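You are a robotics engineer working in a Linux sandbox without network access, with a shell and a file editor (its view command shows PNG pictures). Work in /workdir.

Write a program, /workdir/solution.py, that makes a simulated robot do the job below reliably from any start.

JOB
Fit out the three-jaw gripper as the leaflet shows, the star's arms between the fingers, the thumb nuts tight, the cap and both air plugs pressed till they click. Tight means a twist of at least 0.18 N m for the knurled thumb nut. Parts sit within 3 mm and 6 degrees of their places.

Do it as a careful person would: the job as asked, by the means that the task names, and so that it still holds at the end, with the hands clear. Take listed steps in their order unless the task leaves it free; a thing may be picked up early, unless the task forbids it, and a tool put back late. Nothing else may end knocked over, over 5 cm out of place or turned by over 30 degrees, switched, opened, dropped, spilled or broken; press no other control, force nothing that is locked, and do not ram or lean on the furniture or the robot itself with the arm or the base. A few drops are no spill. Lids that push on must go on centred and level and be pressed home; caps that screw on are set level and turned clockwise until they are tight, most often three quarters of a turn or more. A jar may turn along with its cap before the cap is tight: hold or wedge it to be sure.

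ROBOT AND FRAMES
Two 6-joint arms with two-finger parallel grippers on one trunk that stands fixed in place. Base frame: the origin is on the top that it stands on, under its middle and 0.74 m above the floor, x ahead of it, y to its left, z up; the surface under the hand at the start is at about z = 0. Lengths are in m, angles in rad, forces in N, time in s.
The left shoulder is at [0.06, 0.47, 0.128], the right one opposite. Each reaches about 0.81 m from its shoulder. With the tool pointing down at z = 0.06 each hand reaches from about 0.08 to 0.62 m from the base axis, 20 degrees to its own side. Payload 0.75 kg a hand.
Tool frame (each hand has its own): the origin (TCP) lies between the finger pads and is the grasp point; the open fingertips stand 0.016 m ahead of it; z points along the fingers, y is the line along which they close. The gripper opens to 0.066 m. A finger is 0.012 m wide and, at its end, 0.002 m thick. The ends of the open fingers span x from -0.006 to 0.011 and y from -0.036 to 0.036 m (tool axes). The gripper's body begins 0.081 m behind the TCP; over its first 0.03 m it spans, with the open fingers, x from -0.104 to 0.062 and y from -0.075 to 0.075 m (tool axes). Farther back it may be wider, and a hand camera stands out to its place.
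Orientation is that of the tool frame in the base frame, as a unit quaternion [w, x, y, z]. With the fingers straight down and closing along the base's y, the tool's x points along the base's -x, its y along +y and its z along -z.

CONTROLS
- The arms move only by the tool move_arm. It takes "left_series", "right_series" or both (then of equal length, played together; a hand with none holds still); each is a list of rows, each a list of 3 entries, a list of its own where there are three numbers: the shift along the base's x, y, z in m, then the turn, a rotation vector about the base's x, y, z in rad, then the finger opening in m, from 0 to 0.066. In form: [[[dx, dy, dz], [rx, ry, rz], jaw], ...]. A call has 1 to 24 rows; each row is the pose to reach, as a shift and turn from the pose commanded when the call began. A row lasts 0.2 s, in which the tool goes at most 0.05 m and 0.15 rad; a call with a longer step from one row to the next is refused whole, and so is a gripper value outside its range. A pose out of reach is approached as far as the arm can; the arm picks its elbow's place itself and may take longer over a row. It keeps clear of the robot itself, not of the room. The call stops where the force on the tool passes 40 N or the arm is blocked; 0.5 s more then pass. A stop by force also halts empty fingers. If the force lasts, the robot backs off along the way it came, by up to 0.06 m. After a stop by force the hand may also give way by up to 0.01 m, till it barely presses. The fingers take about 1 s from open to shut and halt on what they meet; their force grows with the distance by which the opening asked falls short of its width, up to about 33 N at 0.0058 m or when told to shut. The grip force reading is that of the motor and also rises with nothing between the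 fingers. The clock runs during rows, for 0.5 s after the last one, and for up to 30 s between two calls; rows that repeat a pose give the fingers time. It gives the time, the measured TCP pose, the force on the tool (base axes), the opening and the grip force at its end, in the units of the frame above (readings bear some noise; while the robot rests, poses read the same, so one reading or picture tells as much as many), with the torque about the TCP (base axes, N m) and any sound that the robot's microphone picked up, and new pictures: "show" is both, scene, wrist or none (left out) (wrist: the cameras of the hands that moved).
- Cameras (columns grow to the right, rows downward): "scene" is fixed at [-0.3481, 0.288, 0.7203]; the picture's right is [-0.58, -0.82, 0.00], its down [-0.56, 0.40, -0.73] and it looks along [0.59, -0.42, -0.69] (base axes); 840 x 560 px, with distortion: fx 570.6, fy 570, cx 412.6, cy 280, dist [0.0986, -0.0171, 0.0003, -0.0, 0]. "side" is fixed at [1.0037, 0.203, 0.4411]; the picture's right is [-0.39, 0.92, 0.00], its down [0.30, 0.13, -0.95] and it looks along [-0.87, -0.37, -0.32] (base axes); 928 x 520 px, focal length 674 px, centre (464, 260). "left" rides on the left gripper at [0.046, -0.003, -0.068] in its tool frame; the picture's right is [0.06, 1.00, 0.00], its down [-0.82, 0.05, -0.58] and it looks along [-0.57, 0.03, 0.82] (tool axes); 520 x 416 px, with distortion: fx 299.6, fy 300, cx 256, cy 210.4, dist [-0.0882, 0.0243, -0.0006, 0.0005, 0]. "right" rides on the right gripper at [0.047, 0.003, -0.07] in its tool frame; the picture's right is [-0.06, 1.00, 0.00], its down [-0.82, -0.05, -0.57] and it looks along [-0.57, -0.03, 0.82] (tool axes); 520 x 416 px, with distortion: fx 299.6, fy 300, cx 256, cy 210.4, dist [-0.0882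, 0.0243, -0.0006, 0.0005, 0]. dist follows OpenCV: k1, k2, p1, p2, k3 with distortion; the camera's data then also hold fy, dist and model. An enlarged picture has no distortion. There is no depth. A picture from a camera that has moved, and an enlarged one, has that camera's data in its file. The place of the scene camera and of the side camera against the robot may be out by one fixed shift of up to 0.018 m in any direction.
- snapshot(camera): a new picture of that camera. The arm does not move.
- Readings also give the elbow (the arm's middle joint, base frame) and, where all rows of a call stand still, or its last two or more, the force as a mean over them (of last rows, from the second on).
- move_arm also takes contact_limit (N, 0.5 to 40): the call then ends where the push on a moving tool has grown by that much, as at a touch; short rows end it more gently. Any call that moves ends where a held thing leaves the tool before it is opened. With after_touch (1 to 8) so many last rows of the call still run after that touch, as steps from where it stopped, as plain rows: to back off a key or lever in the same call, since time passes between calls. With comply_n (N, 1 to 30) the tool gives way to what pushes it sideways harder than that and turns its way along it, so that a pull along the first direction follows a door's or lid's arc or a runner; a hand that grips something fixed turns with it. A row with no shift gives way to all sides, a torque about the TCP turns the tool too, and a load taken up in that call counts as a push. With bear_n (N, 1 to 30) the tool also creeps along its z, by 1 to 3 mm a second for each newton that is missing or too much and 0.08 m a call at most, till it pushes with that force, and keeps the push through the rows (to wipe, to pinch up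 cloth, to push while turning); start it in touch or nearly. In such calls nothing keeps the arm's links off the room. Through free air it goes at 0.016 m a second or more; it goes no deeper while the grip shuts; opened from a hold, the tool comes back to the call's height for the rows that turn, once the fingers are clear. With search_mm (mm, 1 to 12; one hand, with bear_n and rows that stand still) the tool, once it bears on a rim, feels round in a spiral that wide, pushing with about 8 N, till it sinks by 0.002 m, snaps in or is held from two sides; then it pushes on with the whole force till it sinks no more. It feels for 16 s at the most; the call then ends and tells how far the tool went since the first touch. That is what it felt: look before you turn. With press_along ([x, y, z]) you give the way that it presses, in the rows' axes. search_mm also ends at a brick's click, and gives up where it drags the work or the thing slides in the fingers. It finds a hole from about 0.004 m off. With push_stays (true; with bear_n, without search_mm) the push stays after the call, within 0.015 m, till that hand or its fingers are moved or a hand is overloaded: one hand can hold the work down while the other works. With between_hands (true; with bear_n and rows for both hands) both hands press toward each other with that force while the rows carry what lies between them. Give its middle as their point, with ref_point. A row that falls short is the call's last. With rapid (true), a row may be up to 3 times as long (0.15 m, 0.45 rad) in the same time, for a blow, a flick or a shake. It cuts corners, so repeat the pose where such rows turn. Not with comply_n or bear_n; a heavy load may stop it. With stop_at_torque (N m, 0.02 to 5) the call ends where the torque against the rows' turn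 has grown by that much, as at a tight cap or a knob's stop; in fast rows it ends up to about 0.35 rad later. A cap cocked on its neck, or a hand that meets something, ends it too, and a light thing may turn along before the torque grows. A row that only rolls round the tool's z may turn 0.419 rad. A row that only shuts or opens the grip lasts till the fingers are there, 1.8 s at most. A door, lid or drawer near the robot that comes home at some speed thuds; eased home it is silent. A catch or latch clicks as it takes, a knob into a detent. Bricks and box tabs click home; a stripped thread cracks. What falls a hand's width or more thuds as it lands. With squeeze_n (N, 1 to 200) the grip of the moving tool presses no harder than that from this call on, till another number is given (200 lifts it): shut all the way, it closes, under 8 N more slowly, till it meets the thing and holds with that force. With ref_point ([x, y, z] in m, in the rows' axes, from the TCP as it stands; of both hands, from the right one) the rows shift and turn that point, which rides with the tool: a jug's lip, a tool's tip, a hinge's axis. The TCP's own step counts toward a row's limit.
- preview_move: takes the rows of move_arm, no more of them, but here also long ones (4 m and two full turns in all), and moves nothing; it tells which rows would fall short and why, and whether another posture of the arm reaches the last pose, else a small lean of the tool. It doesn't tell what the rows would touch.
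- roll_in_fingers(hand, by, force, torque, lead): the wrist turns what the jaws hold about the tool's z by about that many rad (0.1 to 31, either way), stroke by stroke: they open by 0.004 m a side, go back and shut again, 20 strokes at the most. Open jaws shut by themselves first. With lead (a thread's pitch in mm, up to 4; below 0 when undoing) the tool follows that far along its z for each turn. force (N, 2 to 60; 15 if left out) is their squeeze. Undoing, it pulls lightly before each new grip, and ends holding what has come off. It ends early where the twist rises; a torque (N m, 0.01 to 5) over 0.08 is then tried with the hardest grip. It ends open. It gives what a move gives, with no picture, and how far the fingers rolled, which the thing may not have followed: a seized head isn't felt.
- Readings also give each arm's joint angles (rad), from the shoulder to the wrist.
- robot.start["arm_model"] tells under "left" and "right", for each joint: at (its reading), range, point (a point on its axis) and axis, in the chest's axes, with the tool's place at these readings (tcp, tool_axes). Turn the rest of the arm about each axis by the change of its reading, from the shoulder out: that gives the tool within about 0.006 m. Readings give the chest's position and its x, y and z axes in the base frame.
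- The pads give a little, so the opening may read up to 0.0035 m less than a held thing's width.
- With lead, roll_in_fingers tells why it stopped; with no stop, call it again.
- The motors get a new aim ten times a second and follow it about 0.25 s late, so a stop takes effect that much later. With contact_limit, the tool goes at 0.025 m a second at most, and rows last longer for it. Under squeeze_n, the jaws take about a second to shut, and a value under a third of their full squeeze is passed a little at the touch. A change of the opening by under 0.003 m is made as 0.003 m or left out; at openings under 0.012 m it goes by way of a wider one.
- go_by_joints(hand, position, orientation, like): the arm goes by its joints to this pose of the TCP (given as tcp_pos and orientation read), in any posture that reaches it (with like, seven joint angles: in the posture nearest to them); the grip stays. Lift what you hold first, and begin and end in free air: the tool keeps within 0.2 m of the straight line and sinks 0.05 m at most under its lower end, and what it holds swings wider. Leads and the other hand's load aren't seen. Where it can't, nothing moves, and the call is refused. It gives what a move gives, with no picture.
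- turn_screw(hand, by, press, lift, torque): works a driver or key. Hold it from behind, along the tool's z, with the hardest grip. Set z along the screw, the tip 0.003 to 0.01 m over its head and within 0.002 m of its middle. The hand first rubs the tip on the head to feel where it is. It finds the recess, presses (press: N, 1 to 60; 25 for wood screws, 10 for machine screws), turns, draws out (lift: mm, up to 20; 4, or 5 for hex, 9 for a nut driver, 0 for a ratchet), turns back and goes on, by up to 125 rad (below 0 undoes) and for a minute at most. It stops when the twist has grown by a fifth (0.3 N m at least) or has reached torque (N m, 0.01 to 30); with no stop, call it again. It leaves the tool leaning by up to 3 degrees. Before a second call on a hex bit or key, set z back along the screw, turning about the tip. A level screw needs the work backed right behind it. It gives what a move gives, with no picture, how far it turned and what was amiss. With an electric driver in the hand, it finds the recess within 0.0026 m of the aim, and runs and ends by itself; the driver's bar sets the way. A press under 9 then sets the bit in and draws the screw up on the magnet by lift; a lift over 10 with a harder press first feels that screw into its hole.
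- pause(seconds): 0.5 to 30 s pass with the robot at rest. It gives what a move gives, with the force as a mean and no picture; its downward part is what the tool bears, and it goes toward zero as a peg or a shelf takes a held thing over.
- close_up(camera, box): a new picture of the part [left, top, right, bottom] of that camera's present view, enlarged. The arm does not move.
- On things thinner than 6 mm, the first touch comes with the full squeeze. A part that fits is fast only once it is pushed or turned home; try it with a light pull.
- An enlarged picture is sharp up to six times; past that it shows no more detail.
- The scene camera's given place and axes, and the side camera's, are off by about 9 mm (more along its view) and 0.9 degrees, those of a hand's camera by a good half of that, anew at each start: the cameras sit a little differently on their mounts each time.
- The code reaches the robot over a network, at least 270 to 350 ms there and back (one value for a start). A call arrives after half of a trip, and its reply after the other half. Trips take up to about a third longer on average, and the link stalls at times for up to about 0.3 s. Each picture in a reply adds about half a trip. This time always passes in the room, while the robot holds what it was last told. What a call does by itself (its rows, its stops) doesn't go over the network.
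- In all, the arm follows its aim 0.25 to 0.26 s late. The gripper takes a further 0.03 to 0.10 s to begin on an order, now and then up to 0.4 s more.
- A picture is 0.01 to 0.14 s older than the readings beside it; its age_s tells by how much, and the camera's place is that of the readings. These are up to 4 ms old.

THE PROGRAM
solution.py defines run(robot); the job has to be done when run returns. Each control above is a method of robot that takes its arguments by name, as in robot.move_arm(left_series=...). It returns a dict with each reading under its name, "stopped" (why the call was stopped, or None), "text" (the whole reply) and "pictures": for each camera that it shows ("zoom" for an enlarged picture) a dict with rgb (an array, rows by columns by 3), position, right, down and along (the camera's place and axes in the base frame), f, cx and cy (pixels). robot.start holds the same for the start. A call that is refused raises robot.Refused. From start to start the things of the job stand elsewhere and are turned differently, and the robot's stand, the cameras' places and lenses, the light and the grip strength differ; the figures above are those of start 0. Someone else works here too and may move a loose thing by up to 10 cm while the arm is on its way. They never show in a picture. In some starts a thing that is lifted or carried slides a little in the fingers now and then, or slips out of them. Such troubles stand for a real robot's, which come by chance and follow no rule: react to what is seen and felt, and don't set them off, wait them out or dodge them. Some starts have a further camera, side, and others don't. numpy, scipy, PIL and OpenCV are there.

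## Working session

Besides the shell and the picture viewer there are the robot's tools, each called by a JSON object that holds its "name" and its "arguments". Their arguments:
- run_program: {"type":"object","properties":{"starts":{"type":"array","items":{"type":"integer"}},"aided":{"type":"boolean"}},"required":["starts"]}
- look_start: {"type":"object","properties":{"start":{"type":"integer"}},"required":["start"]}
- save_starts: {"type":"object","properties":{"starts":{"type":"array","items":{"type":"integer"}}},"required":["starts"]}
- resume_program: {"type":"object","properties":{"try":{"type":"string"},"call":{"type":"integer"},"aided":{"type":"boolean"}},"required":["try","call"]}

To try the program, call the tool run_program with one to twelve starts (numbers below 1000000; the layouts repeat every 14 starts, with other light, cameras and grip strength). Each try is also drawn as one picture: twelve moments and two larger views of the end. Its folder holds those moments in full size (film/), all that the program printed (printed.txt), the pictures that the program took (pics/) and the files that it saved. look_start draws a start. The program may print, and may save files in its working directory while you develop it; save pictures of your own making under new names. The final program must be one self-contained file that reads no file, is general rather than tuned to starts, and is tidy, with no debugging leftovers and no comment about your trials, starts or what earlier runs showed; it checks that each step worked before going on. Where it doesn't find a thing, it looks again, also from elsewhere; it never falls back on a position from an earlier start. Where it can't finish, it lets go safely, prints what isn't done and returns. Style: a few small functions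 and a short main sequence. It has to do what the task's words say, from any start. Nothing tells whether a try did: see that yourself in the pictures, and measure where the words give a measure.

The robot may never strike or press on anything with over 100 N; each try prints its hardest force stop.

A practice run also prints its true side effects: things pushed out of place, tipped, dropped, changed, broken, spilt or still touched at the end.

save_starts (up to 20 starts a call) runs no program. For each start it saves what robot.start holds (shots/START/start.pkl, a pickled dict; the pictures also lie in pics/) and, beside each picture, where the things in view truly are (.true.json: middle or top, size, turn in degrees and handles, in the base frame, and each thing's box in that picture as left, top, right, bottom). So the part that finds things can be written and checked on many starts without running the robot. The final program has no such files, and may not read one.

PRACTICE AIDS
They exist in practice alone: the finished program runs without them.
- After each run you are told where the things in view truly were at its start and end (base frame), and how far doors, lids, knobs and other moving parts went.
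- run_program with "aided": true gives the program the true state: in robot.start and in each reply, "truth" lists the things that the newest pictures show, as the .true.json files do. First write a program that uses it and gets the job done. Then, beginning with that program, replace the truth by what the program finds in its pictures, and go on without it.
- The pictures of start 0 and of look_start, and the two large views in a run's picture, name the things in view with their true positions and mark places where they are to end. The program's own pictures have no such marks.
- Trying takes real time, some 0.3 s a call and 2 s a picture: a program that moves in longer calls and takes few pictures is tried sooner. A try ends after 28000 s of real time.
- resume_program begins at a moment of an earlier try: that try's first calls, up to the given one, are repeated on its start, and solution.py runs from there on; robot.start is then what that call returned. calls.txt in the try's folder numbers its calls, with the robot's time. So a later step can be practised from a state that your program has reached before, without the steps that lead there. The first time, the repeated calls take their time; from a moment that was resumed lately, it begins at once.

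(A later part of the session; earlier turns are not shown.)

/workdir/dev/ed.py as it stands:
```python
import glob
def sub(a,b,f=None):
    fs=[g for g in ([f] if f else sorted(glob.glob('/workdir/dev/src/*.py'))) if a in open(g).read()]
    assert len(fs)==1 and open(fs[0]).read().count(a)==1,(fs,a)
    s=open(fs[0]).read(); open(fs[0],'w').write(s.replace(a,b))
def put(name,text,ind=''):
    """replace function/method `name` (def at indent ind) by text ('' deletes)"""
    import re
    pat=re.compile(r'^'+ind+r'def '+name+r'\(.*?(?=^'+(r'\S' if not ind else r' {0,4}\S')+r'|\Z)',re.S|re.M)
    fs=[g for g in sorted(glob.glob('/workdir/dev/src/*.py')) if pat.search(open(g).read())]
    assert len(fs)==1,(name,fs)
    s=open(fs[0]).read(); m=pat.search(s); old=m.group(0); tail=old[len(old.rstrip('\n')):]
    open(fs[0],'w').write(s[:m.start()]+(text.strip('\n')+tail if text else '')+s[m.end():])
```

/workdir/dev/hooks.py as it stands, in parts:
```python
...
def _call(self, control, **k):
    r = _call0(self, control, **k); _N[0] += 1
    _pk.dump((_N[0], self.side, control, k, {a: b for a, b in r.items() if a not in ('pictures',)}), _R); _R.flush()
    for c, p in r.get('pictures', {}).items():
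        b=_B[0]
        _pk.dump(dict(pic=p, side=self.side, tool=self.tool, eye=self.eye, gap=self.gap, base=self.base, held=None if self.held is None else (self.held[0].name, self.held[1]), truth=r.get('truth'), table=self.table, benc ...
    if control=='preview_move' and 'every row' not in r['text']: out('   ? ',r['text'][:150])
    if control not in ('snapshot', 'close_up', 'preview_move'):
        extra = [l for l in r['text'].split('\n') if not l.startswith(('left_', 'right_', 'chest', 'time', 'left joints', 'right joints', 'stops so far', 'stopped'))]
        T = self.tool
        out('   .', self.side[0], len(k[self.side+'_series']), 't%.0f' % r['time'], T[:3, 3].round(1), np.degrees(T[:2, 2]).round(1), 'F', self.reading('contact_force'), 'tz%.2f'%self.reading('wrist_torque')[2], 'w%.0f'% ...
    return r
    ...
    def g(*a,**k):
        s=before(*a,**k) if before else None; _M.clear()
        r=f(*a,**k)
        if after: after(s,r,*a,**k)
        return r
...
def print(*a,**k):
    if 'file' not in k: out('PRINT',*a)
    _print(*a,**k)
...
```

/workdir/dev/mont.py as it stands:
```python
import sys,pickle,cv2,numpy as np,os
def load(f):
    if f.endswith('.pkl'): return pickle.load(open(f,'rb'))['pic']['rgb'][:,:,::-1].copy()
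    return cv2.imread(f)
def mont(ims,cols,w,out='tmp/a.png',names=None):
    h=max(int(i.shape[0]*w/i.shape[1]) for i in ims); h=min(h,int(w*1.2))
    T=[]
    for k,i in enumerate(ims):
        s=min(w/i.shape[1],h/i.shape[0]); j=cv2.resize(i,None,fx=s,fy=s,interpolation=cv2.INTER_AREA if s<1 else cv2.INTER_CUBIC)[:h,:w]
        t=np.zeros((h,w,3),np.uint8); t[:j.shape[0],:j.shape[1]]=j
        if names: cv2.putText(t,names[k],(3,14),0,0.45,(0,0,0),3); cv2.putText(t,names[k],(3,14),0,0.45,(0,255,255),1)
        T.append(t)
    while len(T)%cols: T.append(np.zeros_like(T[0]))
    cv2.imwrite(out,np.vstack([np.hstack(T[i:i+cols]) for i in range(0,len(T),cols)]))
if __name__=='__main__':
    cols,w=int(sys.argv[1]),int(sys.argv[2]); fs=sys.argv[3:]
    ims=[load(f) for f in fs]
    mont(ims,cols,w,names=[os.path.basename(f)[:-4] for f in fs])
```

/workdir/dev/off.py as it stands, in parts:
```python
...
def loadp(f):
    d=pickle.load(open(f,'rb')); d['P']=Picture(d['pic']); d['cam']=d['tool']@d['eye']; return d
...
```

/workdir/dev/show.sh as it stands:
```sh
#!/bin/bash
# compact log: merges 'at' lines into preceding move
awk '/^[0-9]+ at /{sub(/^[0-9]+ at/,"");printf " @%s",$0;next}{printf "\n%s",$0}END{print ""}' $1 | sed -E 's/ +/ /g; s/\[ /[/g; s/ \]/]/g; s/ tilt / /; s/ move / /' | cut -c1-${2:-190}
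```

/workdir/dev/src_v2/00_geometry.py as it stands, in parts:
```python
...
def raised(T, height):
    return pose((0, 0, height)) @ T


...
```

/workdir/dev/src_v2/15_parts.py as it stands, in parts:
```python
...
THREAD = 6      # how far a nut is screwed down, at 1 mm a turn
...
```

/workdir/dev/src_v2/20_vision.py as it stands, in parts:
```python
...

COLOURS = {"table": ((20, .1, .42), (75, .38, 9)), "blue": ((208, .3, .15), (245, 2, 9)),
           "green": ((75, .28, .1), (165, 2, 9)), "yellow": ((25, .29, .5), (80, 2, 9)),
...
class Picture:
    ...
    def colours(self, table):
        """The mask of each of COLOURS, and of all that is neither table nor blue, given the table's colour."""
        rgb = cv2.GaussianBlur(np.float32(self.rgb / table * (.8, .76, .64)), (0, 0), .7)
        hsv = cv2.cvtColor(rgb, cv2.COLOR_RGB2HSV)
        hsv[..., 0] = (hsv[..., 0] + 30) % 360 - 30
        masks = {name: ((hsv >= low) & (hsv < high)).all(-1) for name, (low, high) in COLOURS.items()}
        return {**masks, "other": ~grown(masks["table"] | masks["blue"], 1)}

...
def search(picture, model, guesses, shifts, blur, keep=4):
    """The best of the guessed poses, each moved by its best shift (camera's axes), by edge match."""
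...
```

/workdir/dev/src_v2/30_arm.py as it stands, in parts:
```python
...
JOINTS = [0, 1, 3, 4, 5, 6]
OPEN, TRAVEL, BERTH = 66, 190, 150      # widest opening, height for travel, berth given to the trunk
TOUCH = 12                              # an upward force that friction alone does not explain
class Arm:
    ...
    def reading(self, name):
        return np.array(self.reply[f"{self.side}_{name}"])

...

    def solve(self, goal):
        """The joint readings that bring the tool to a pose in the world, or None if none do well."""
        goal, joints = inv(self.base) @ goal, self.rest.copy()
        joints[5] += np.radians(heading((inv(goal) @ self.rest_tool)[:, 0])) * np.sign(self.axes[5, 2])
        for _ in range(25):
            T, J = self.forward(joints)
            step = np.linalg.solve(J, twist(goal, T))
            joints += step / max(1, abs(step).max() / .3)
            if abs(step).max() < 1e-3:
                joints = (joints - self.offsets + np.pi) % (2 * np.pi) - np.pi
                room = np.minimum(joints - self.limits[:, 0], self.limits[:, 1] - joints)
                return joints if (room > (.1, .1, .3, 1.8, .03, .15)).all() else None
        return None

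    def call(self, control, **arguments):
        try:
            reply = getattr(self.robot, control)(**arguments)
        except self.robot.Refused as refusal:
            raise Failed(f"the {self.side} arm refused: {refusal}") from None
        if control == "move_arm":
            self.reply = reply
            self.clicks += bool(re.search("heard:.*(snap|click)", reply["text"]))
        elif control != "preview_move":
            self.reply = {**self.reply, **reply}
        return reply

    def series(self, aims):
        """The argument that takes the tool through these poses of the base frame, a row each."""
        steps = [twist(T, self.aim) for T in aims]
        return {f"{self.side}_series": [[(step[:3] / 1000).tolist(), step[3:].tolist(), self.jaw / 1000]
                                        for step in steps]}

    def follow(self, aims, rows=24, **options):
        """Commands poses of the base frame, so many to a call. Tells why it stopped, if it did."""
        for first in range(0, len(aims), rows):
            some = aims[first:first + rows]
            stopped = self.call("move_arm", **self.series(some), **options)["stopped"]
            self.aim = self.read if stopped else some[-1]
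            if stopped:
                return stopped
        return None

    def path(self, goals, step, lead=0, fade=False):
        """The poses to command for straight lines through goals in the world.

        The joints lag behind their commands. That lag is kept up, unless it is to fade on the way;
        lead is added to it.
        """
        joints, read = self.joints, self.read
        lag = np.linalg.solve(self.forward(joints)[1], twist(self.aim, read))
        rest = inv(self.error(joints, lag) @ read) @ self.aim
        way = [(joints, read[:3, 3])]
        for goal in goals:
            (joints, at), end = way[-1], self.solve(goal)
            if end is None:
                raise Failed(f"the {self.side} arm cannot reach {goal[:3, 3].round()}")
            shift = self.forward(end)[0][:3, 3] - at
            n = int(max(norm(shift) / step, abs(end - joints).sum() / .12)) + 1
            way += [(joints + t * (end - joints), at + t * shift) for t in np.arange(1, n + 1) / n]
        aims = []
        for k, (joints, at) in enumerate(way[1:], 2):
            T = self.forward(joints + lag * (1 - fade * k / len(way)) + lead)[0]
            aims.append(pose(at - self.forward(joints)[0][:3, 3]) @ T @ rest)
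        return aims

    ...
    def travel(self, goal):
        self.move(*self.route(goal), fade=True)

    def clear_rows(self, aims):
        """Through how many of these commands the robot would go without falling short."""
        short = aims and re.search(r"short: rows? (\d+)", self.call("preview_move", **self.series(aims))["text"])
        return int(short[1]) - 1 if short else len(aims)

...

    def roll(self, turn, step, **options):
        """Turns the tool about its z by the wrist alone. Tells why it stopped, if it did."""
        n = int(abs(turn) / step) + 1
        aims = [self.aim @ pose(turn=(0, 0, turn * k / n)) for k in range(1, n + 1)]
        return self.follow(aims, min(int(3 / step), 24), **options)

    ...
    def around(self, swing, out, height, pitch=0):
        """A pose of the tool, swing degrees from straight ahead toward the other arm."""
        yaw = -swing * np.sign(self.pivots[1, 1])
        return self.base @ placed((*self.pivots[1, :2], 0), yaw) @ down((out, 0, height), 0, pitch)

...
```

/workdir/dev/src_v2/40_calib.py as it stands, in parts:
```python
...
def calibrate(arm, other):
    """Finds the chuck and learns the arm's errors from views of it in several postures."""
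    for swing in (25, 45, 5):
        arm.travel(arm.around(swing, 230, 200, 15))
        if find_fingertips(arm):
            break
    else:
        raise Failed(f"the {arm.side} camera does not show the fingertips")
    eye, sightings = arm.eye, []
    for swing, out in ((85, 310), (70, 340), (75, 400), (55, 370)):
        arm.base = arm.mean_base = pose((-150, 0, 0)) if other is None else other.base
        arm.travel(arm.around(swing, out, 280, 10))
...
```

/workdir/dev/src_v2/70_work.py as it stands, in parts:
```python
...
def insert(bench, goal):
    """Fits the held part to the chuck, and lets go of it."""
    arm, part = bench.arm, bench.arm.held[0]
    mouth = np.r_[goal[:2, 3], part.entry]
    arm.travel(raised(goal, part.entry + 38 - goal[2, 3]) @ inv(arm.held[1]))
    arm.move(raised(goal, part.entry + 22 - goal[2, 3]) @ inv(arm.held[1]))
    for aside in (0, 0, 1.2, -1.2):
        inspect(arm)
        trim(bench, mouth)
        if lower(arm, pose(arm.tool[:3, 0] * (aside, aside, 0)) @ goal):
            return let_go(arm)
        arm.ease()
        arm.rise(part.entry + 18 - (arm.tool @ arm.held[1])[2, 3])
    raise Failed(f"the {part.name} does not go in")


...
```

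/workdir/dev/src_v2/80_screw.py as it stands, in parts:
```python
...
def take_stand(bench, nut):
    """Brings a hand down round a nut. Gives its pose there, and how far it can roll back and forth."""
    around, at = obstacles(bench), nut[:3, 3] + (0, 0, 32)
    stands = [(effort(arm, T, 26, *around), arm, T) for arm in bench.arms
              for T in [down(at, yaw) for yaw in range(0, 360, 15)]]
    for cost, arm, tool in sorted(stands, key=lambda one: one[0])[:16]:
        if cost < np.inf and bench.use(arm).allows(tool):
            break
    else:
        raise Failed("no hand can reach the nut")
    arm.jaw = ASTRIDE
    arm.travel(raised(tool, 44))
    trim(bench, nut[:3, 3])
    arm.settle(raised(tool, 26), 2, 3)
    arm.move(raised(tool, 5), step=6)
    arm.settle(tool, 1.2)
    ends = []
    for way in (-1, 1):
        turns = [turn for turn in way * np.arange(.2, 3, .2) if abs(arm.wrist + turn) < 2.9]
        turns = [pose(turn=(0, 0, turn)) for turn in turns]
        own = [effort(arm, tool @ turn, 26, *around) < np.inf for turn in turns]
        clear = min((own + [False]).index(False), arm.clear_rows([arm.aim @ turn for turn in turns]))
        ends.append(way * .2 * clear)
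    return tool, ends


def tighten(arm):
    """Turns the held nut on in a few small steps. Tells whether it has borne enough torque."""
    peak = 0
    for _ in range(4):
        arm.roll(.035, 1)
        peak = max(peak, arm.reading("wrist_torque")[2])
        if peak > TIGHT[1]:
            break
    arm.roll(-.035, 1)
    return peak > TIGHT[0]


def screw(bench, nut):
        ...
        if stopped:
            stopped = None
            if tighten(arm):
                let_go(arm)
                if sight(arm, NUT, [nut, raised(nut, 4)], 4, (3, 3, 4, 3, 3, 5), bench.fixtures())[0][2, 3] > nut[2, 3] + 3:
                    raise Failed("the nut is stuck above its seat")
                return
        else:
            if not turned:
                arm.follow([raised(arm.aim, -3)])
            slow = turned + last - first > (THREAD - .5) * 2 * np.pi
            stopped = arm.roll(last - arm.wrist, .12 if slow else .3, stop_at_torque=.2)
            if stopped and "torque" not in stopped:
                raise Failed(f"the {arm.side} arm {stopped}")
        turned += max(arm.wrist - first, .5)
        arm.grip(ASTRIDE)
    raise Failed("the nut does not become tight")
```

```bash
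cd /workdir; grep -E "SCAN|RECOG" runs/017_start38/out.txt | head -40 | cut -c1-200; cd dev; cat > t30.py <<'E'
from off import *
R='/workdir/runs/017_start38/'
ns=[int(l.split()[0]) for l in open(R+'out.txt') if ' SCAN ' in l]
ims=[]
for f in sorted(glob.glob(R+'p*.pkl')):
    n=int(f[-8:-4]); d=loadp(f)
    if 34<n<260 and d['side']=='right' and d['P'].focal[0]<310 and d['tool'][2,3]>280:
        im=d['P'].rgb[:,:,::-1].copy(); cv2.putText(im,str(n),(10,30),0,1,(0,0,255),2); ims.append(im)
print(len(ims))
ims=ims[:9]
ims+= [ims[0]*0]*(9-len(ims))
cv2.imwrite('/workdir/tmp/a.png',np.vstack([np.hstack(ims[i:i+3]) for i in (0,3,6)]))
E
python3 t30.py
```

```text
37 RECOG star [  19. -219.   18.] None [0.14, 0.11, 0.15, 0.16, 0.13] 
38 RECOG star [-47. 147.  18.] None [0.05, 0.09, 0.07, 0.06, 0.11] 
39 RECOG spring [-126.  159.   18.] None [0.26, 0.23, 0.3, 0.25, 0.19, 0.3, 0.23, 0.41, 0.28] 
40 RECOG plug [ 87. 114.  18.] None [0.05, 0.02, 0.15, 0.13, 0.46, 0.3, 0.47, 0.47, 0.31] 
41 RECOG finger [  35. -215.   18.] [  10.7 -216.1    0. ] lean 0 yaw -179 [0.7, 0.24, 0.7, 0.75, 0.45, 0.34, 0.22, 0.2, 0.68, 0.3] 
42 RECOG finger [-69. 159.  18.] None [0.14, 0.14, 0.26, 0.13, 0.19, 0.2, 0.23, 0.28, 0.23, 0.28] 
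43 RECOG nut [ 88. 114.  18.] None [0.03, 0.05, 0.05, 0.05, 0.21, 0.09, 0.15, 0.09, 0.07] 
44 RECOG nut [  6. 138.  18.] None [0.7, 0.69, 0.7, 0.67, 0.22, 0.08, 0.21, 0.22, 0.07] 
45 RECOG nut [-68. 160.  18.] None [0.08, 0.13, 0.13, 0.11, 0.15, 0.28, 0.09, 0.16, 0.28] 
46 RECOG nut [-101.   13.   18.] None [0.15, 0.12, 0.26, 0.2, 0.04, 0.04, 0.02, 0.05, 0.07] 
46 SCAN ['finger']
49 RECOG star [  40. -106.   18.] None [0.11, 0.07, 0.09, 0.09, 0.07] 
50 RECOG star [ 100. -293.   18.] None [0.22, 0.2, 0.1, 0.19, 0.13] 
51 RECOG star [  42. -232.   18.] None [0.11, 0.09, 0.08, 0.13, 0.09] 
52 RECOG finger [  76. -128.   18.] [  62.6 -130.5    0. ] lean 0 yaw -155 [0.78, 0.78, 0.22, 0.78, 0.78, 0.23, 0.2, 0.21, 0.32, 0.42] 
53 RECOG finger [ 115. -289.   18.] [ 103.1 -307.9    0. ] lean 0 yaw -132 [0.79, 0.79, 0.35, 0.78, 0.78, 0.24, 0.3, 0.33, 0.6, 0.45] 
54 RECOG nut [-98.  12.  18.] None [0.06, 0.06, 0.07, 0.13, 0.1, 0.08, 0.05, 0.07, 0.07] 
54 SCAN ['finger', 'finger', 'finger']
57 RECOG star [  10. -109.   18.] None [0.03, 0.02, 0.05, 0.03, 0.02] 
58 RECOG star [ 97. -54.  18.] None [0.12, 0.08, 0.11, 0.12, 0.08] 
59 RECOG nut [-111. -241.   18.] None [0.12, 0.13, 0.21, 0.15, 0.22, 0.23, 0.0, 0.21, 0.19] 
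59 SCAN ['finger', 'finger', 'finger']
63 RECOG cap [ 70. 189.  18.] [ 71.1 187.8   9.3] lean 0 yaw 10 [0.77, 0.77, 0.77, 0.78, 0.62, 0.62, 0.28, 0.63, 0.62] 
64 RECOG plug [-61. 234.  18.] [-59.9 241.6  10.2] lean 0 yaw 10 [0.6, 0.6, 0.58, 0.6, 0.48, 0.48, 0.08, 0.48, 0.48] 
65 RECOG plug [-70. 181.  18.] [-67.4 192.5   8.8] lean 0 yaw 0 [0.59, 0.59, 0.45, 0.43, 0.47, 0.47, 0.2, 0.47, 0.47] 
66 RECOG nut [ 14. 233.  18.] [ 10.4 241.9  12.5] lean 0 yaw 0 [0.62, 0.57, 0.63, 0.63, 0.04, 0.15, 0.2, 0.08, 0.16] 
67 RECOG nut [ -1. 181.  18.] [ -4.4 194.   12.8] lean 0 yaw 10 [0.61, 0.66, 0.6, 0.67, 0.09, 0.2, 0.23, 0.08, 0.32] 
68 RECOG nut [ 21. 119.  18.] [ 17.9 133.5  11.3] lean 0 yaw 0 [0.59, 0.6, 0.62, 0.6, 0.17, 0.2, 0.36, 0.27, 0.3] 
68 SCAN ['finger', 'finger', 'finger', 'cap', 'plug', 'plug', 'nut', 'nut', 'nut']
71 RECOG spring [-133.  168.   18.] [-136.7  162.6   -0.5] lean 0 yaw -0 [0.56, 0.58, 0.67, 0.67, 0.45, 0.51, 0.43, 0.48, 0.49] 
71 SCAN ['finger', 'finger', 'finger', 'cap', 'plug', 'plug', 'nut', 'nut', 'nut', 'spring']
73 SCAN ['finger', 'finger', 'finger', 'cap', 'plug', 'plug', 'nut', 'nut', 'nut', 'spring']
82 RECOG spring [-135.  163.   11.] [-136.8  163.    -0.1] lean 0 yaw 10 [0.47, 0.54, 0.6, 0.59, 0.46, 0.2, 0.31, 0.47, 0.39, 0.46] (array([-0.1,  0.4,  0.4]), array([ -0. ,   0. , 100.4]))
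123 SCAN ['finger', 'finger', 'finger', 'cap', 'plug', 'plug', 'nut', 'nut', 'nut']
125 SCAN ['finger', 'finger', 'finger', 'cap', 'plug', 'plug', 'nut', 'nut', 'nut']
127 SCAN ['finger', 'finger', 'finger', 'cap', 'plug', 'plug', 'nut', 'nut', 'nut']
131 RECOG star [ 47. -89.  18.] None [0.07, 0.05, 0.14, 0.08, 0.05] 
132 RECOG star [-52. 144.  18.] None [0.07, 0.09, 0.04, 0.07, 0.08] 
132 SCAN ['finger', 'finger', 'finger', 'cap', 'plug', 'plug', 'nut', 'nut', 'nut']
135 RECOG star [100. -51.  18.] None [0.1, 0.07, 0.13, 0.12, 0.09] 
24
```

View /workdir/tmp/a.png

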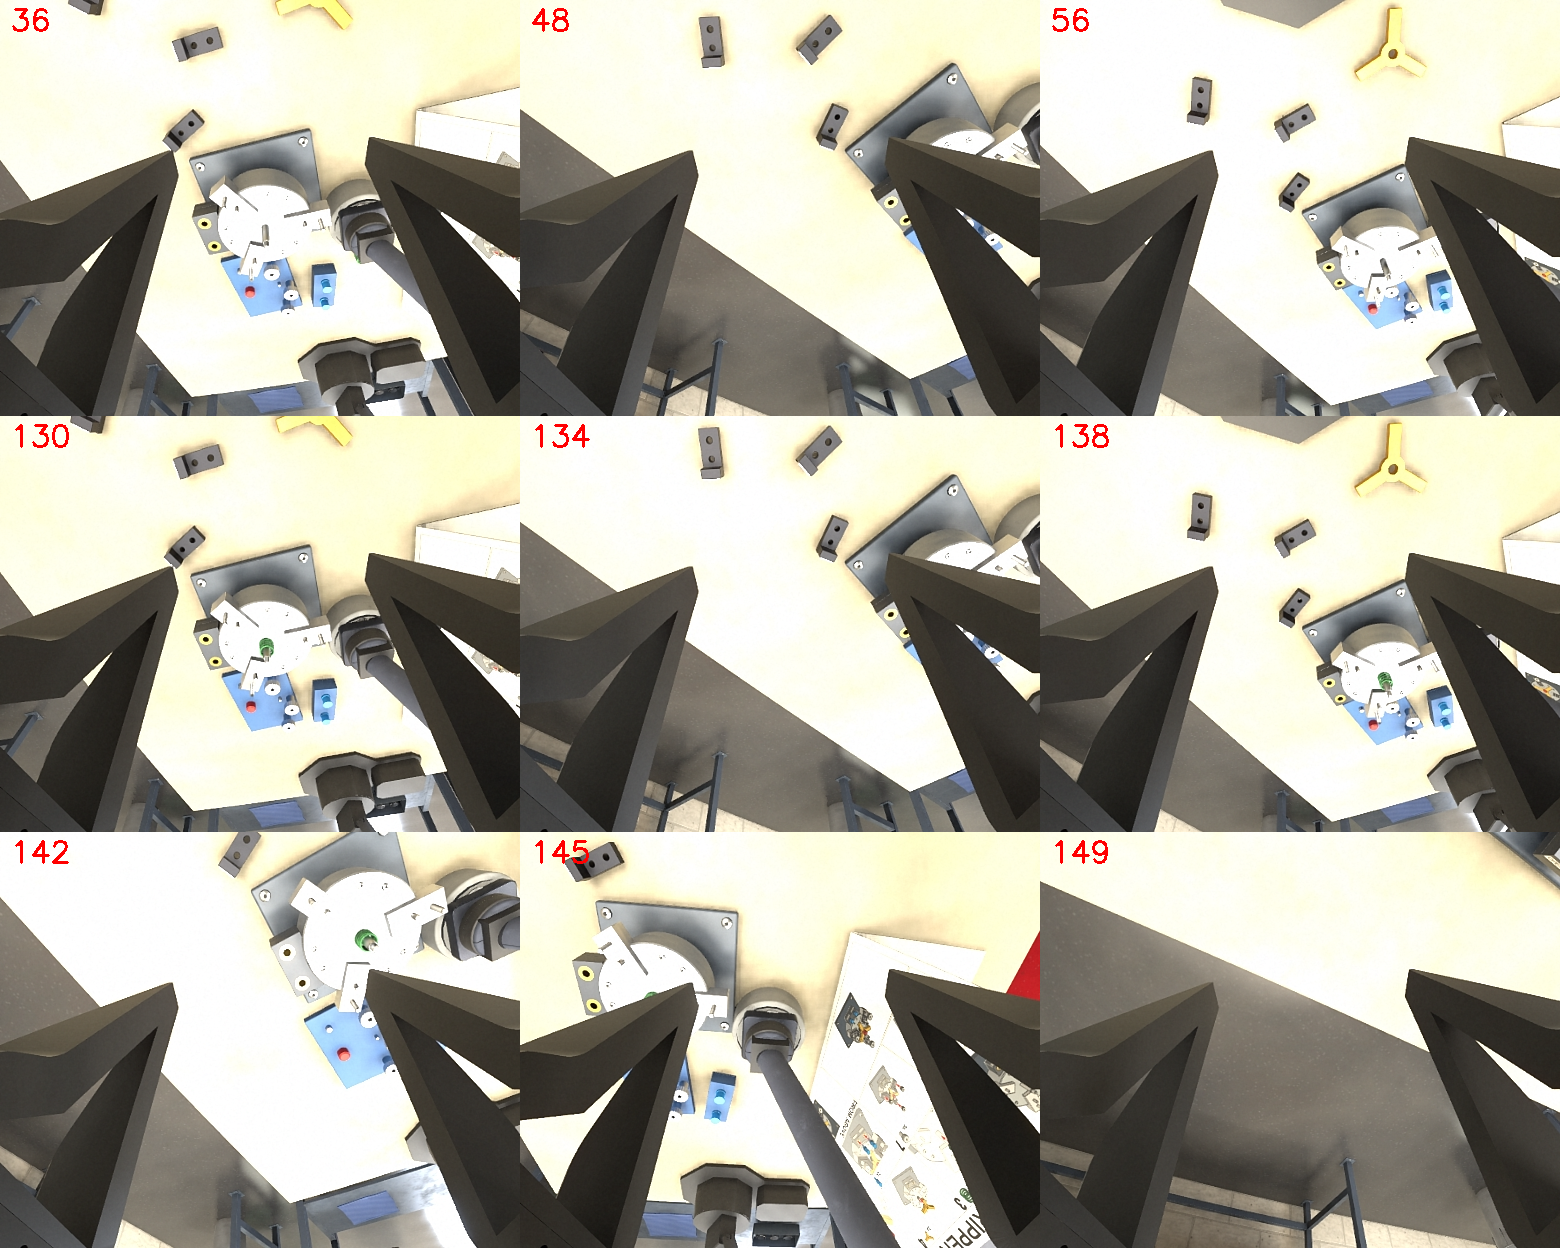

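```bash
cd /workdir; grep -c "as far as" runs/01[4-7]_start*/out.txt | grep -v ":0"; grep -h "as far as" runs/01[4-7]_start*/out.txt | sed -E 's/.*gap [0-9.]+//' | cut -c1-170 | sort | uniq -c | sort -rn | head
dev/show.sh runs/017_start31/out.txt 150 | awk '$1>=795&&$1<=880' | grep -v "^$" | cut -c1-150
```

```text
runs/016_start28/out.txt:24
runs/016_start32/out.txt:20
runs/016_start33/out.txt:22
runs/016_start34/out.txt:30
runs/016_start41/out.txt:30
runs/017_start28/out.txt:1
runs/017_start30/out.txt:7
runs/017_start31/out.txt:3
runs/017_start37/out.txt:6
     27   right hand out of reach, approached as far as the arm can: row 1 (row 1: the arm would meet the robot's body; short by 0.0 m and 0.367 rad)
     22   right hand out of reach, approached as far as the arm can: row 1 (row 1: joint 6 at its end (1 is at the shoulder); short by 0.001 m and 0.367 rad)
     10   right hand out of reach, approached as far as the arm can: row 1 (row 1: joint 6 at its end (1 is at the shoulder); short by 0.001 m and 0.401 rad)
      8   right hand out of reach, approached as far as the arm can: row 1 (row 1: joint 6 at its end (1 is at the shoulder); short by 0.001 m and 0.157 rad)
      7   right hand out of reach, approached as far as the arm can: row 1 (row 1: joint 6 at its end (1 is at the shoulder); short by 0.001 m and 0.052 rad)
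      6   right hand out of reach, approached as far as the arm can: row 2 (row 2: the arm would meet the robot's body; short by 0.0 m and 0.297 rad)
      5   right hand out of reach, approached as far as the arm can: row 5 (row 5: joint 6 at its end (1 is at the shoulder); short by 0.001 m and 0.367 rad)
      5   right hand out of reach, approached as far as the arm can: row 1 (row 1: the arm would meet the robot's body; short by 0.0 m and 0.052 rad)
      4   right hand out of reach, approached as far as the arm can: row 1 (row 1: the arm would meet the robot's body; short by 0.004 m and 0.035 rad)
      4   right hand out of reach, approached as far as the arm can: row 1 (row 1: the arm would meet the robot's body; short by 0.0 m and 0.07 rad)
795 . l 1 t1412 [77.9 21.1 131.] [-0.2 0.3] F [0.6 -3.4 4.1] tz0.02 w-69 gap 14.3 @ [-0.7 0.2 32.9] [0.1 -0.5 0.1]
796 . l 1 t1414 [77.2 20.8 125.8] [-0.6 0.5] F [-0.2 -1.4 2.5] tz0.07 w-69 gap 14.3 @ [-1.7 0.1 27.7] [0.3 -0. 0.1]
797 . l 1 t1414 [77.6 20.5 121.5] [-0.8 0.3] F [0.6 -3.1 3.7] tz0.03 w-69 gap 14.3 @ [-1.5 -0.4 23.4] [0.1 0.2 -0.4]
798 . l 1 t1416 [78.1 20.2 118.1] [-0.8 0.2] F [0.5 -2.3 3.7] tz0.03 w-69 gap 14.3 @ [-0.9 -0.7 20.] [-0. 0.2 -0.3]
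799 . l 1 t1417 [78.2 20.9 117.] [-0.8 0.4] F [-0.5 -0.9 2.] tz-0.04 w-69 gap 14.3 @ [-0.8 0.1 18.9] [0.2 0.2 -0.1]
800 . l 1 t1418 [79.4 21.5 115.5] [-0.7 0.4] F [1.3 -3.4 2.7] tz0.03 w-69 gap 14.3 @ [0.4 0.7 17.4] [0.2 0.1 0.]
801 . l 1 t1419 [79.7 21.9 113.8] [-0.6 0.4] F [0. 2.9 1.1] tz-0.03 w-69 gap 14.3 @ [0.8 1.1 15.7] [0.2 -0.1 0.]
802 . l 1 t1420 [79.8 20.7 113.6] [-0.5 0.] F [-1.1 3. 1.7] tz0.02 w-69 gap 14.3 @ [1. -0.3 15.5] [-0.2 -0.2 0.]
803 . l 1 t1421 [80.2 20.4 112.1] [-0.5 -0.1] F [1.9 -3.5 7.7] tz-0.03 w-69 gap 14.3 @ [1.4 -0.7 13.9] [-0.3 -0.2 0.1]
804 . l 1 t1422 [79.6 20.9 111.3] [-0.5 -0.2] F [2.6 -4.9 14.1] tz-0.01 w-69 gap 14.3 @ [0.8 -0.3 13.2] [-0.4 -0.2 0.1]
804 LOWER plug False
805 . l 1 t1423 [79. 21.5 110.6] [-0.7 0.1] F [-2.5 8.9 -4.7] tz-0.02 w-69 gap 14.3 
806 . l 4 t1425 [78.9 20.1 132.4] [-1. 0.7] F [-1. 2.4 -5.5] tz0.01 w-69 gap 14.3 
807 inspect 0.44 [2.5 -1.1 39.3] [0. 0. -0.] [0.1 0. 0.]
808 trim [0.53] [0.3 -0.1 2.] [-0.1 -0.1 0.1]
809 . l 1 t1427 [79.8 18.1 136.] [-0.8 -0.1] F [4.1 -12.5 2.3] tz-0.02 w-69 gap 14.3 @ [0.8 -3.1 37.9] [-0.4 0.1 0.1]
810 . l 1 t1428 [79.7 19.7 129.3] [-0.8 -0.] F [4.2 -14.6 1.6] tz0.00 w-69 gap 14.3 @ [0.7 -1.4 31.2] [-0.3 0.1 0.1]
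811 . l 1 t1430 [79.2 20.8 124.3] [-0.6 0.2] F [5.4 -13. 0.6] tz-0.02 w-69 gap 14.3 @ [0.3 -0.1 26.2] [-0.1 -0.1 0.1]
812 . l 1 t1431 [79.5 20.5 121.6] [-0.4 -0.1] F [4.5 -11.5 0.3] tz-0.01 w-69 gap 14.3 @ [0.6 -0.7 23.5] [-0.4 -0.2 0.1]
813 . l 1 t1432 [79.3 21.3 120.1] [-0.4 -0.] F [3.9 -11.1 2.3] tz0.00 w-69 gap 14.3 @ [0.5 0.2 22.] [-0.3 -0.2 0.1]
814 . l 1 t1433 [79.2 21.5 119.9] [-0.4 -0.] F [2.6 -8.1 0.3] tz-0.01 w-69 gap 14.3 @ [0.4 0.4 21.8] [-0.3 -0.2 -0.2]
815 . l 1 t1434 [79.2 21.6 119.8] [-0.4 -0.] F [2.6 -4.9 1.] tz-0.01 w-69 gap 14.3 @ [0.4 0.5 21.7] [-0.3 -0.2 -0.2]
816 . l 1 t1435 [79. 21.1 119.1] [-0.4 -0.1] F [1.7 -3.9 2.1] tz-0.02 w-69 gap 14.3 @ [0.2 -0.1 21.] [-0.4 -0.2 -0.2]
817 . l 1 t1436 [78.5 21.6 119.1] [-0.7 -0.] F [0.1 -1.8 1.2] tz-0.02 w-69 gap 14.3 @ [-0.5 0.6 21.1] [-0.3 -0. 0.1]
818 . l 1 t1437 [78.8 20.5 118.9] [-0.6 -0.4] F [0.9 -1.7 2.5] tz-0.02 w-69 gap 14.3 @ [-0.1 -0.8 20.8] [-0.6 -0.1 0.3]
819 . l 1 t1438 [78.7 20.9 118.7] [-0.6 -0.1] F [-1.6 5.3 -0.5] tz-0.04 w-69 gap 14.3 @ [-0.2 -0.2 20.6] [-0.4 -0.1 0.1]
820 . l 1 t1439 [78.3 22.2 114.7] [-0.9 0.6] F [-3.6 9.5 -2.6] tz-0.01 w-69 gap 14.3 @ [-0.8 1.5 16.6] [0.3 0.2 0.1]
821 . l 1 t1440 [78.1 22. 114.7] [-0.9 0.6] F [-1.4 5.7 -0.2] tz0.01 w-69 gap 14.3 @ [-1. 1.3 16.6] [0.3 0.2 -0.2]
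822 . l 1 t1441 [78.9 20. 114.7] [-0.8 0.1] F [-0.6 -0.9 2.2] tz-0.02 w-68 gap 14.3 @ [-0.1 -1. 16.6] [-0.2 0.1 -0.3]
823 . l 1 t1442 [78.6 20.9 114.1] [-0.8 0.3] F [-3.4 12.6 -1.7] tz-0.04 w-69 gap 14.3 @ [-0.4 0.1 16.] [0.1 0.1 0.1]
824 . l 1 t1444 [79.6 20.6 113.9] [-0.5 0.3] F [-1.4 3.5 2.1] tz0.02 w-69 gap 14.3 @ [0.7 -0.2 15.8] [0.1 -0.1 0.]
825 . l 1 t1444 [79.9 20.3 113.6] [-0.4 0.2] F [2.2 -5.3 13.3] tz-0.02 w-69 gap 14.3 @ [1.1 -0.6 15.5] [-0.1 -0.2 0.]
825 LOWER plug False
826 . l 1 t1446 [79.8 20.9 115.2] [-0.7 0.3] F [-4.6 11.9 -3.3] tz-0.01 w-69 gap 14.3 
827 . l 3 t1447 [80.1 18.4 133.1] [-0.7 0.3] F [-0.4 0.2 -3.2] tz0.01 w-69 gap 14.3 
828 inspect 0.44 [2.6 -1.1 39.3] [0.1 -0.1 0.] [0.1 0.2 0.]
829 trim [0.49] [0.4 -0.7 -0.5] [0. -0. 0.1]
830 . l 1 t1450 [80.8 17.6 129.2] [-0.5 -0.1] F [5.1 -14.7 2.] tz-0.02 w-69 gap 14.3 @ [3. -3.7 31.1] [-0.5 -0. 0.1]
831 . l 1 t1451 [79.1 19.8 126.] [-0.5 0.2] F [4.9 -13.1 1.8] tz-0.03 w-69 gap 14.3 @ [1.3 -1.2 27.9] [-0.1 -0. 0.2]
832 . l 1 t1452 [78. 20.8 120.] [-0.3 0.2] F [5.6 -14.3 1.3] tz0.01 w-69 gap 14.3 @ [0.4 -0.1 21.9] [-0.1 -0.2 -0.]
833 . l 1 t1453 [77.6 20.5 119.3] [-0.3 0.1] F [4.6 -13.4 0.8] tz0.01 w-69 gap 14.3 @ [0. -0.5 21.2] [-0.3 -0.2 -0.1]
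834 . l 1 t1454 [77.2 20.7 118.8] [-0.5 0.1] F [4.5 -11.5 2.6] tz0.04 w-69 gap 14.3 @ [-0.5 -0.3 20.7] [-0.2 -0. -0.]
835 . l 1 t1455 [77. 20.8 118.5] [-0.4 0.1] F [2.8 -9. -0.7] tz0.00 w-69 gap 14.3 @ [-0.6 -0.2 20.4] [-0.2 -0.1 -0.]
836 . l 1 t1456 [77. 22.3 118.7] [-0.6 0.5] F [-2. 5.8 -3.8] tz-0.01 w-69 gap 14.3 @ [-0.8 1.5 20.6] [0.1 0.1 -0.]
837 . l 1 t1457 [77.1 22.1 119.1] [-0.5 0.5] F [-2.6 5.5 -3.8] tz0.01 w-69 gap 14.3 @ [-0.6 1.3 20.9] [0.1 -0. -0.]
838 . l 1 t1458 [77.3 21.8 119.9] [-0.5 0.3] F [-3.5 7.5 -4.] tz0.04 w-69 gap 14.3 @ [-0.4 0.9 21.8] [-0. -0. -0.]
839 . l 1 t1459 [77.6 21.4 120.1] [-0.5 0.1] F [-1.4 5.5 -1.4] tz0.03 w-69 gap 14.3 @ [-0.1 0.4 22.] [-0.3 -0. -0.]
840 . l 1 t1460 [78.1 20.2 120.3] [-0.3 -0.1] F [-0.6 2.6 0.7] tz0.02 w-69 gap 14.3 @ [0.5 -1. 22.2] [-0.5 -0.2 -0.]
841 . l 1 t1461 [78.4 18.8 120.4] [-0.3 -0.5] F [0.7 -1.7 1.9] tz0.00 w-69 gap 14.3 @ [0.9 -2.6 22.3] [-0.8 -0.2 -0.]
842 . l 1 t1462 [78.4 19. 120.2] [-0.3 -0.5] F [1. -2.4 2.9] tz0.00 w-69 gap 14.3 @ [0.9 -2.4 22.1] [-0.8 -0.2 -0.]
843 . l 1 t1464 [78.5 20. 119.3] [-0.3 -0.] F [1.2 -3.1 3.8] tz0.02 w-69 gap 14.3 @ [0.9 -1.1 21.2] [-0.4 -0.2 -0.]
844 . l 1 t1464 [78.1 20.8 117.5] [-0.4 0.2] F [1.8 -2.5 4.] tz-0.03 w-69 gap 14.3 @ [0.5 -0.2 19.4] [-0.1 -0.1 -0.]
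845 . l 1 t1466 [77.6 22.2 114.3] [-0.5 0.5] F [0.9 -6.1 13.5] tz-0.01 w-69 gap 14.3 @ [-0.2 1.3 16.1] [0.1 -0. 0.]
845 LOWER plug False
846 . l 1 t1467 [77.3 22.8 116.3] [-0.6 0.9] F [-3.1 12.8 -3.3] tz-0.01 w-69 gap 14.3 
847 . l 3 t1468 [77.1 20.7 131.6] [-0.7 1.] F [-0.8 3.9 -6.5] tz-0.05 w-69 gap 14.3 
848 inspect 0.45 [2.4 -1. 39.3] [-0.1 0.1 -0.] [-0.2 -0.3 -0.]
849 trim [0.5] [-0.3 0.3 0.4] [-0.1 -0. -0.1]
850 . l 1 t1471 [77.6 17.9 132.4] [-0.4 -0.1] F [3.4 -11.9 2.8] tz0.01 w-69 gap 14.3 @ [-2.3 -3.2 34.3] [-0.3 -0.4 -0.2]
851 . l 1 t1472 [79.3 20.2 125.9] [-0.7 0.] F [3.9 -13.2 2.] tz0.00 w-69 gap 14.3 @ [-0.8 -0.8 27.8] [-0.2 -0.1 -0.]
852 . l 1 t1473 [79.5 21.2 123.6] [-0.9 0.2] F [1.7 -11.5 1.1] tz-0.02 w-69 gap 14.3 @ [-0.8 0.3 25.5] [-0. 0.1 0.1]
853 . l 1 t1474 [79.6 21.1 123.5] [-0.8 0.] F [3. -7.9 1.7] tz0.02 w-69 gap 14.3 @ [-0.6 0.1 25.4] [-0.2 0. 0.1]
854 . l 1 t1475 [79.8 20.6 122.9] [-0.8 -0.2] F [3.1 -9.1 1.9] tz0.03 w-69 gap 14.3 @ [-0.4 -0.5 24.9] [-0.4 0. 0.1]
855 . l 1 t1476 [81. 20.2 121.7] [-0.7 -0.5] F [2.2 -7.2 2.7] tz0.03 w-69 gap 14.3 @ [0.8 -1.2 23.6] [-0.7 -0.1 0.1]
856 . l 1 t1477 [81.8 20.7 121.4] [-0.5 -0.4] F [0.7 -0.6 0.6] tz0.02 w-69 gap 14.3 @ [1.8 -0.6 23.3] [-0.6 -0.3 0.1]
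857 . l 1 t1478 [81.4 21.9 121.3] [-0.6 0.] F [-2.9 9.3 -1.8] tz0.01 w-69 gap 14.3 @ [1.4 0.9 23.2] [-0.2 -0.2 0.1]
858 . l 1 t1479 [80.4 21.8 121.2] [-0.6 0.] F [1. -0.5 1.5] tz0.00 w-69 gap 14.3 @ [0.4 0.8 23.1] [-0.2 -0.2 0.1]
859 . l 1 t1480 [80. 21.1 121.] [-0.8 -0.2] F [0.3 -1. 3.2] tz0.03 w-68 gap 14.3 @ [-0.2 -0.1 23.] [-0.4 0. -0.4]
860 . l 1 t1481 [80.3 20.6 120.] [-0.7 -0.2] F [1.5 -2.6 4.5] tz0.00 w-68 gap 14.3 @ [0.2 -0.6 22.] [-0.4 -0.1 -0.3]
861 . l 1 t1482 [80.2 20.9 116.6] [-0.8 0.2] F [0.3 -2.8 4.3] tz0.01 w-69 gap 14.3 @ [-0. 0. 18.5] [-0. 0. 0.]
862 . l 1 t1484 [80.4 20.9 114.4] [-0.8 0.3] F [0.7 -2.7 3.3] tz-0.01 w-69 gap 14.3 @ [0.2 0.1 16.3] [0.1 0. 0.1]
863 . l 1 t1485 [80.1 20.9 111.3] [-0.9 0.2] F [1.6 -2.6 3.9] tz-0.04 w-69 gap 14.3 @ [-0.1 -0. 13.2] [-0. 0.1 0.1]
864 . l 1 t1486 [80.1 20.3 108.7] [-0.8 0.3] F [1.3 -1.8 4.1] tz-0.01 w-69 gap 14.3 @ [-0.1 -0.6 10.6] [0.1 0. 0.2]
865 . l 1 t1487 [80.1 20.5 105.2] [-0.8 0.4] F [-0.2 0. 3.4] tz-0.02 w-69 gap 14.3 @ [-0.1 -0.2 7.1] [0.2 0. 0.2]
866 . l 1 t1488 [80. 20.2 103.5] [-0.7 0.3] F [0.8 -2.1 4.4] tz0.02 w-69 gap 14.3 @ [-0.1 -0.6 5.4] [0.1 -0.1 -0.]
867 . l 1 t1489 [79.8 20.2 100.] [-0.8 0.2] F [2.4 -4. 9.4] tz0.05 w-68 gap 14.3 @ [-0.4 -0.7 2.] [-0. -0. -0.1]
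868 . l 1 t1490 [79.8 20.3 100.] [-0.7 0.] F [1.1 -4.5 15.8] tz0.02 w-69 gap 14.3 @ [-0.3 -0.7 1.9] [-0.2 -0.1 -0.1]
869 . l 1 t1491 [79.8 20.4 100.] [-0.6 -0.2] F [2.1 -3.3 17.9] tz0.03 w-69 gap 14.3 @ [-0.2 -0.8 1.9] [-0.4 -0.2 -0.1]
870 . l 1 t1492 [79.9 20.5 99.9] [-0.5 -0.4] F [1.7 -1.2 20.8] tz0.00 w-69 gap 14.3 @ [-0.1 -0.8 1.8] [-0.6 -0.3 -0.1]
871 . l 1 t1493 [80. 20.6 99.9] [-0.6 -0.5] F [-1. 2.3 21.2] tz0.00 w-69 gap 14.3 @ [-0.1 -0.8 1.8] [-0.7 -0.2 0.]
872 . l 1 t1494 [80.1 20.5 99.9] [-0.7 -0.5] F [-3. 9.2 21.2] tz-0.01 w-69 gap 14.3 @ [-0. -0.8 1.9] [-0.7 -0.1 0.1]
873 . l 1 t1495 [80.1 20.6 99.8] [-0.6 -0.5] F [-0.9 5.1 25.1] tz-0.03 w-69 gap 14.3 @ [0. -0.8 1.7] [-0.7 -0.2 0.1]
874 . l 1 t1496 [80.2 20.6 99.2] [-0.7 -0.5] F [-3.2 12.3 24.9] tz0.00 w-69 gap 14.3 @ [0.1 -0.7 1.2] [-0.7 -0.1 0.1]
875 . l 1 t1498 [80.2 20.8 94.9] [-0.9 0.] F [-5.1 18. 21.8] tz0.01 w-69 gap 14.3 heard: snap @ [-0. -0.2 -3.2] [-0.1 0.1 0.1]
875 LOWER plug True
876 . l 1 t1498 [80.2 20.7 94.6] [-0.9 0.3] F [-0.9 4.2 10.9] tz0.01 w-69 gap 14.3 
877 . l 1 t1500 [80.1 20.6 94.6] [-1. 0.6] F [0.1 1.1 3.3] tz0.02 w-69 gap 14.3 
878 . l 1 t1501 [79.8 27.3 93.2] [-1.6 2.7] F [-2. 10.3 8.7] tz0.04 w-69 gap 31.0 
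879 . l 8 t1503 [78.2 24.7 126.3] [-1.8 3.] F [-0.6 0.8 -5.2] tz-0.01 w-69 gap 32.2 
880 SIGHT plug 0.59 [0.3 0.1 0.4] [0.3 -0.6 0.]
```

```bash
cd /workdir/dev; python3 - <<'E'
from ed import *
# colours
sub('''COLOURS = {"table"''','''TABLE = np.array([.8, .76, .64])    # the colour that the table is given before colours are told apart
COLOURS = {"table"''')
sub('''        rgb = cv2.GaussianBlur(np.float32(self.rgb / table * (.8, .76, .64)), (0, 0), .7)
        hsv = cv2.cvtColor(rgb, cv2.COLOR_RGB2HSV)
''','''        glare = table > 250     # what is overexposed on the table is made up from the blue
        rgb = self.rgb / np.maximum(table, glare * TABLE * table[2] / TABLE[2])
        rgb = np.maximum(rgb, glare * (self.rgb > 250) * rgb[..., 2:])
        hsv = cv2.cvtColor(cv2.GaussianBlur(np.float32(rgb * TABLE), (0, 0), .7), cv2.COLOR_RGB2HSV)
''')
# solve margins
sub('''    def solve(self, goal):''','''    def solve(self, goal, margin=1):''')
sub('''(room > (.1, .1, .3, 1.8, .03, .15)).all()''','''(room > margin * MARGINS).all()''')
sub('''OPEN, TRAVEL, BERTH =''','''MARGINS = np.array([.1, .1, .3, 1.8, .03, .15])     # how far plans keep the joints from their ends
OPEN, TRAVEL, BERTH =''')
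sub('''way[-1], self.solve(goal)''','''way[-1], self.solve(goal, .3)''')
# shortfall, reset
sub('''            stopped = self.call("move_arm", **self.series(some), **options)["stopped"]
''','''            reply = self.call("move_arm", **self.series(some), **options)
            stopped = reply["stopped"] or "out of reach" in reply["text"] and "fell short"
''')
sub('''    def path(self, goals''','''    def reset(self):
        """In free air, commands the pose that is read, after which the command is known exactly."""
        aim = self.read
        self.call("go_by_joints", hand=self.side, position=self.reading("tcp_pos").tolist(),
                  orientation=self.reading("orientation").tolist(), like=self.reading("joint angles").tolist())
        self.aim = aim

    def path(self, goals''')
sub('''        if control == "move_arm":
            self.reply = reply
            self.clicks += bool(re.search("heard:.*(snap|click)", reply["text"]))
        elif control != "preview_move":
            self.reply = {**self.reply, **reply}
''','''        if control != "preview_move":
            self.reply = {**self.reply, **reply}
            self.clicks += bool(re.search("heard:.*(snap|click)", reply["text"]))
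''')
sub('''    for swing in (25, 45, 5):
        arm.travel(arm.around(swing, 230, 200, 15))''','''    arm.reset()
    for swing in (25, 45, 5):
        arm.travel(arm.around(swing, 230, 200, 15))''')
sub('''    arm.travel(raised(tool, 44))
''','''    arm.travel(raised(tool, 44))
    arm.reset()
''')
sub('''        clear = min((own + [False]).index(False), arm.clear_rows([arm.aim @ turn for turn in turns]))
        ends.append(way * .2 * clear)
''','''        clear = min((own + [False]).index(False), arm.clear_rows([arm.aim @ turn for turn in turns]))
        ends.append(way * .2 * (clear - 1))
''')
sub('''    arm.roll(-.035, 1)
''','')
sub('''            if not turned:
                arm.follow([raised(arm.aim, -3)])
            slow = turned + last - first > (THREAD - .5) * 2 * np.pi
            stopped = arm.roll(last - arm.wrist, .12 if slow else .3, stop_at_torque=.2)
''','''            stopped = arm.roll(last - arm.wrist, .15, stop_at_torque=.2)
''')
sub('for aside in (0, 0, 1.2, -1.2):','for aside in (0, 0, 0, 1, -1) * 2:')
sub('''    def roll(self, turn, step, **options):''','''    def roll(self, turn, step, **options):''')
E
sed -i "s/len(k\[self.side+'_series'\])/len(k.get(self.side+'_series',''))/" hooks.py
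cat > t31.py <<'E'
from off import *
ims=[]
for R,n in (('017_start38',56),('017_start38',36),('017_start38',142),('017_start31',36)):
    f=[f for f in sorted(glob.glob(f'/workdir/runs/{R}/p*.pkl')) if int(f[-8:-4])>=n][0]
    d=loadp(f); P=d['P']; g=sorted(glob.glob(f'/workdir/runs/{R}/p*.pkl')); t=loadp(g[g.index(f)+1])['table']; print(t)
    m=P.colours(t); im=np.zeros_like(P.rgb)
    for k,c in dict(table=(255,255,255),other=(128,128,128),blue=(255,0,0),green=(0,200,0),yellow=(0,220,255),red=(0,0,255),cyan=(255,255,0),black=(60,0,60)).items(): im[m[k]]=c
    ims.append(im)
cv2.imwrite('/workdir/tmp/a.png',np.vstack([np.hstack(ims[:2]),np.hstack(ims[2:])]))
E
python3 t31.py
```

```text
[255. 255. 249.]
[255. 255. 236.]
[255. 255. 254.]
[183. 171. 146.]
```

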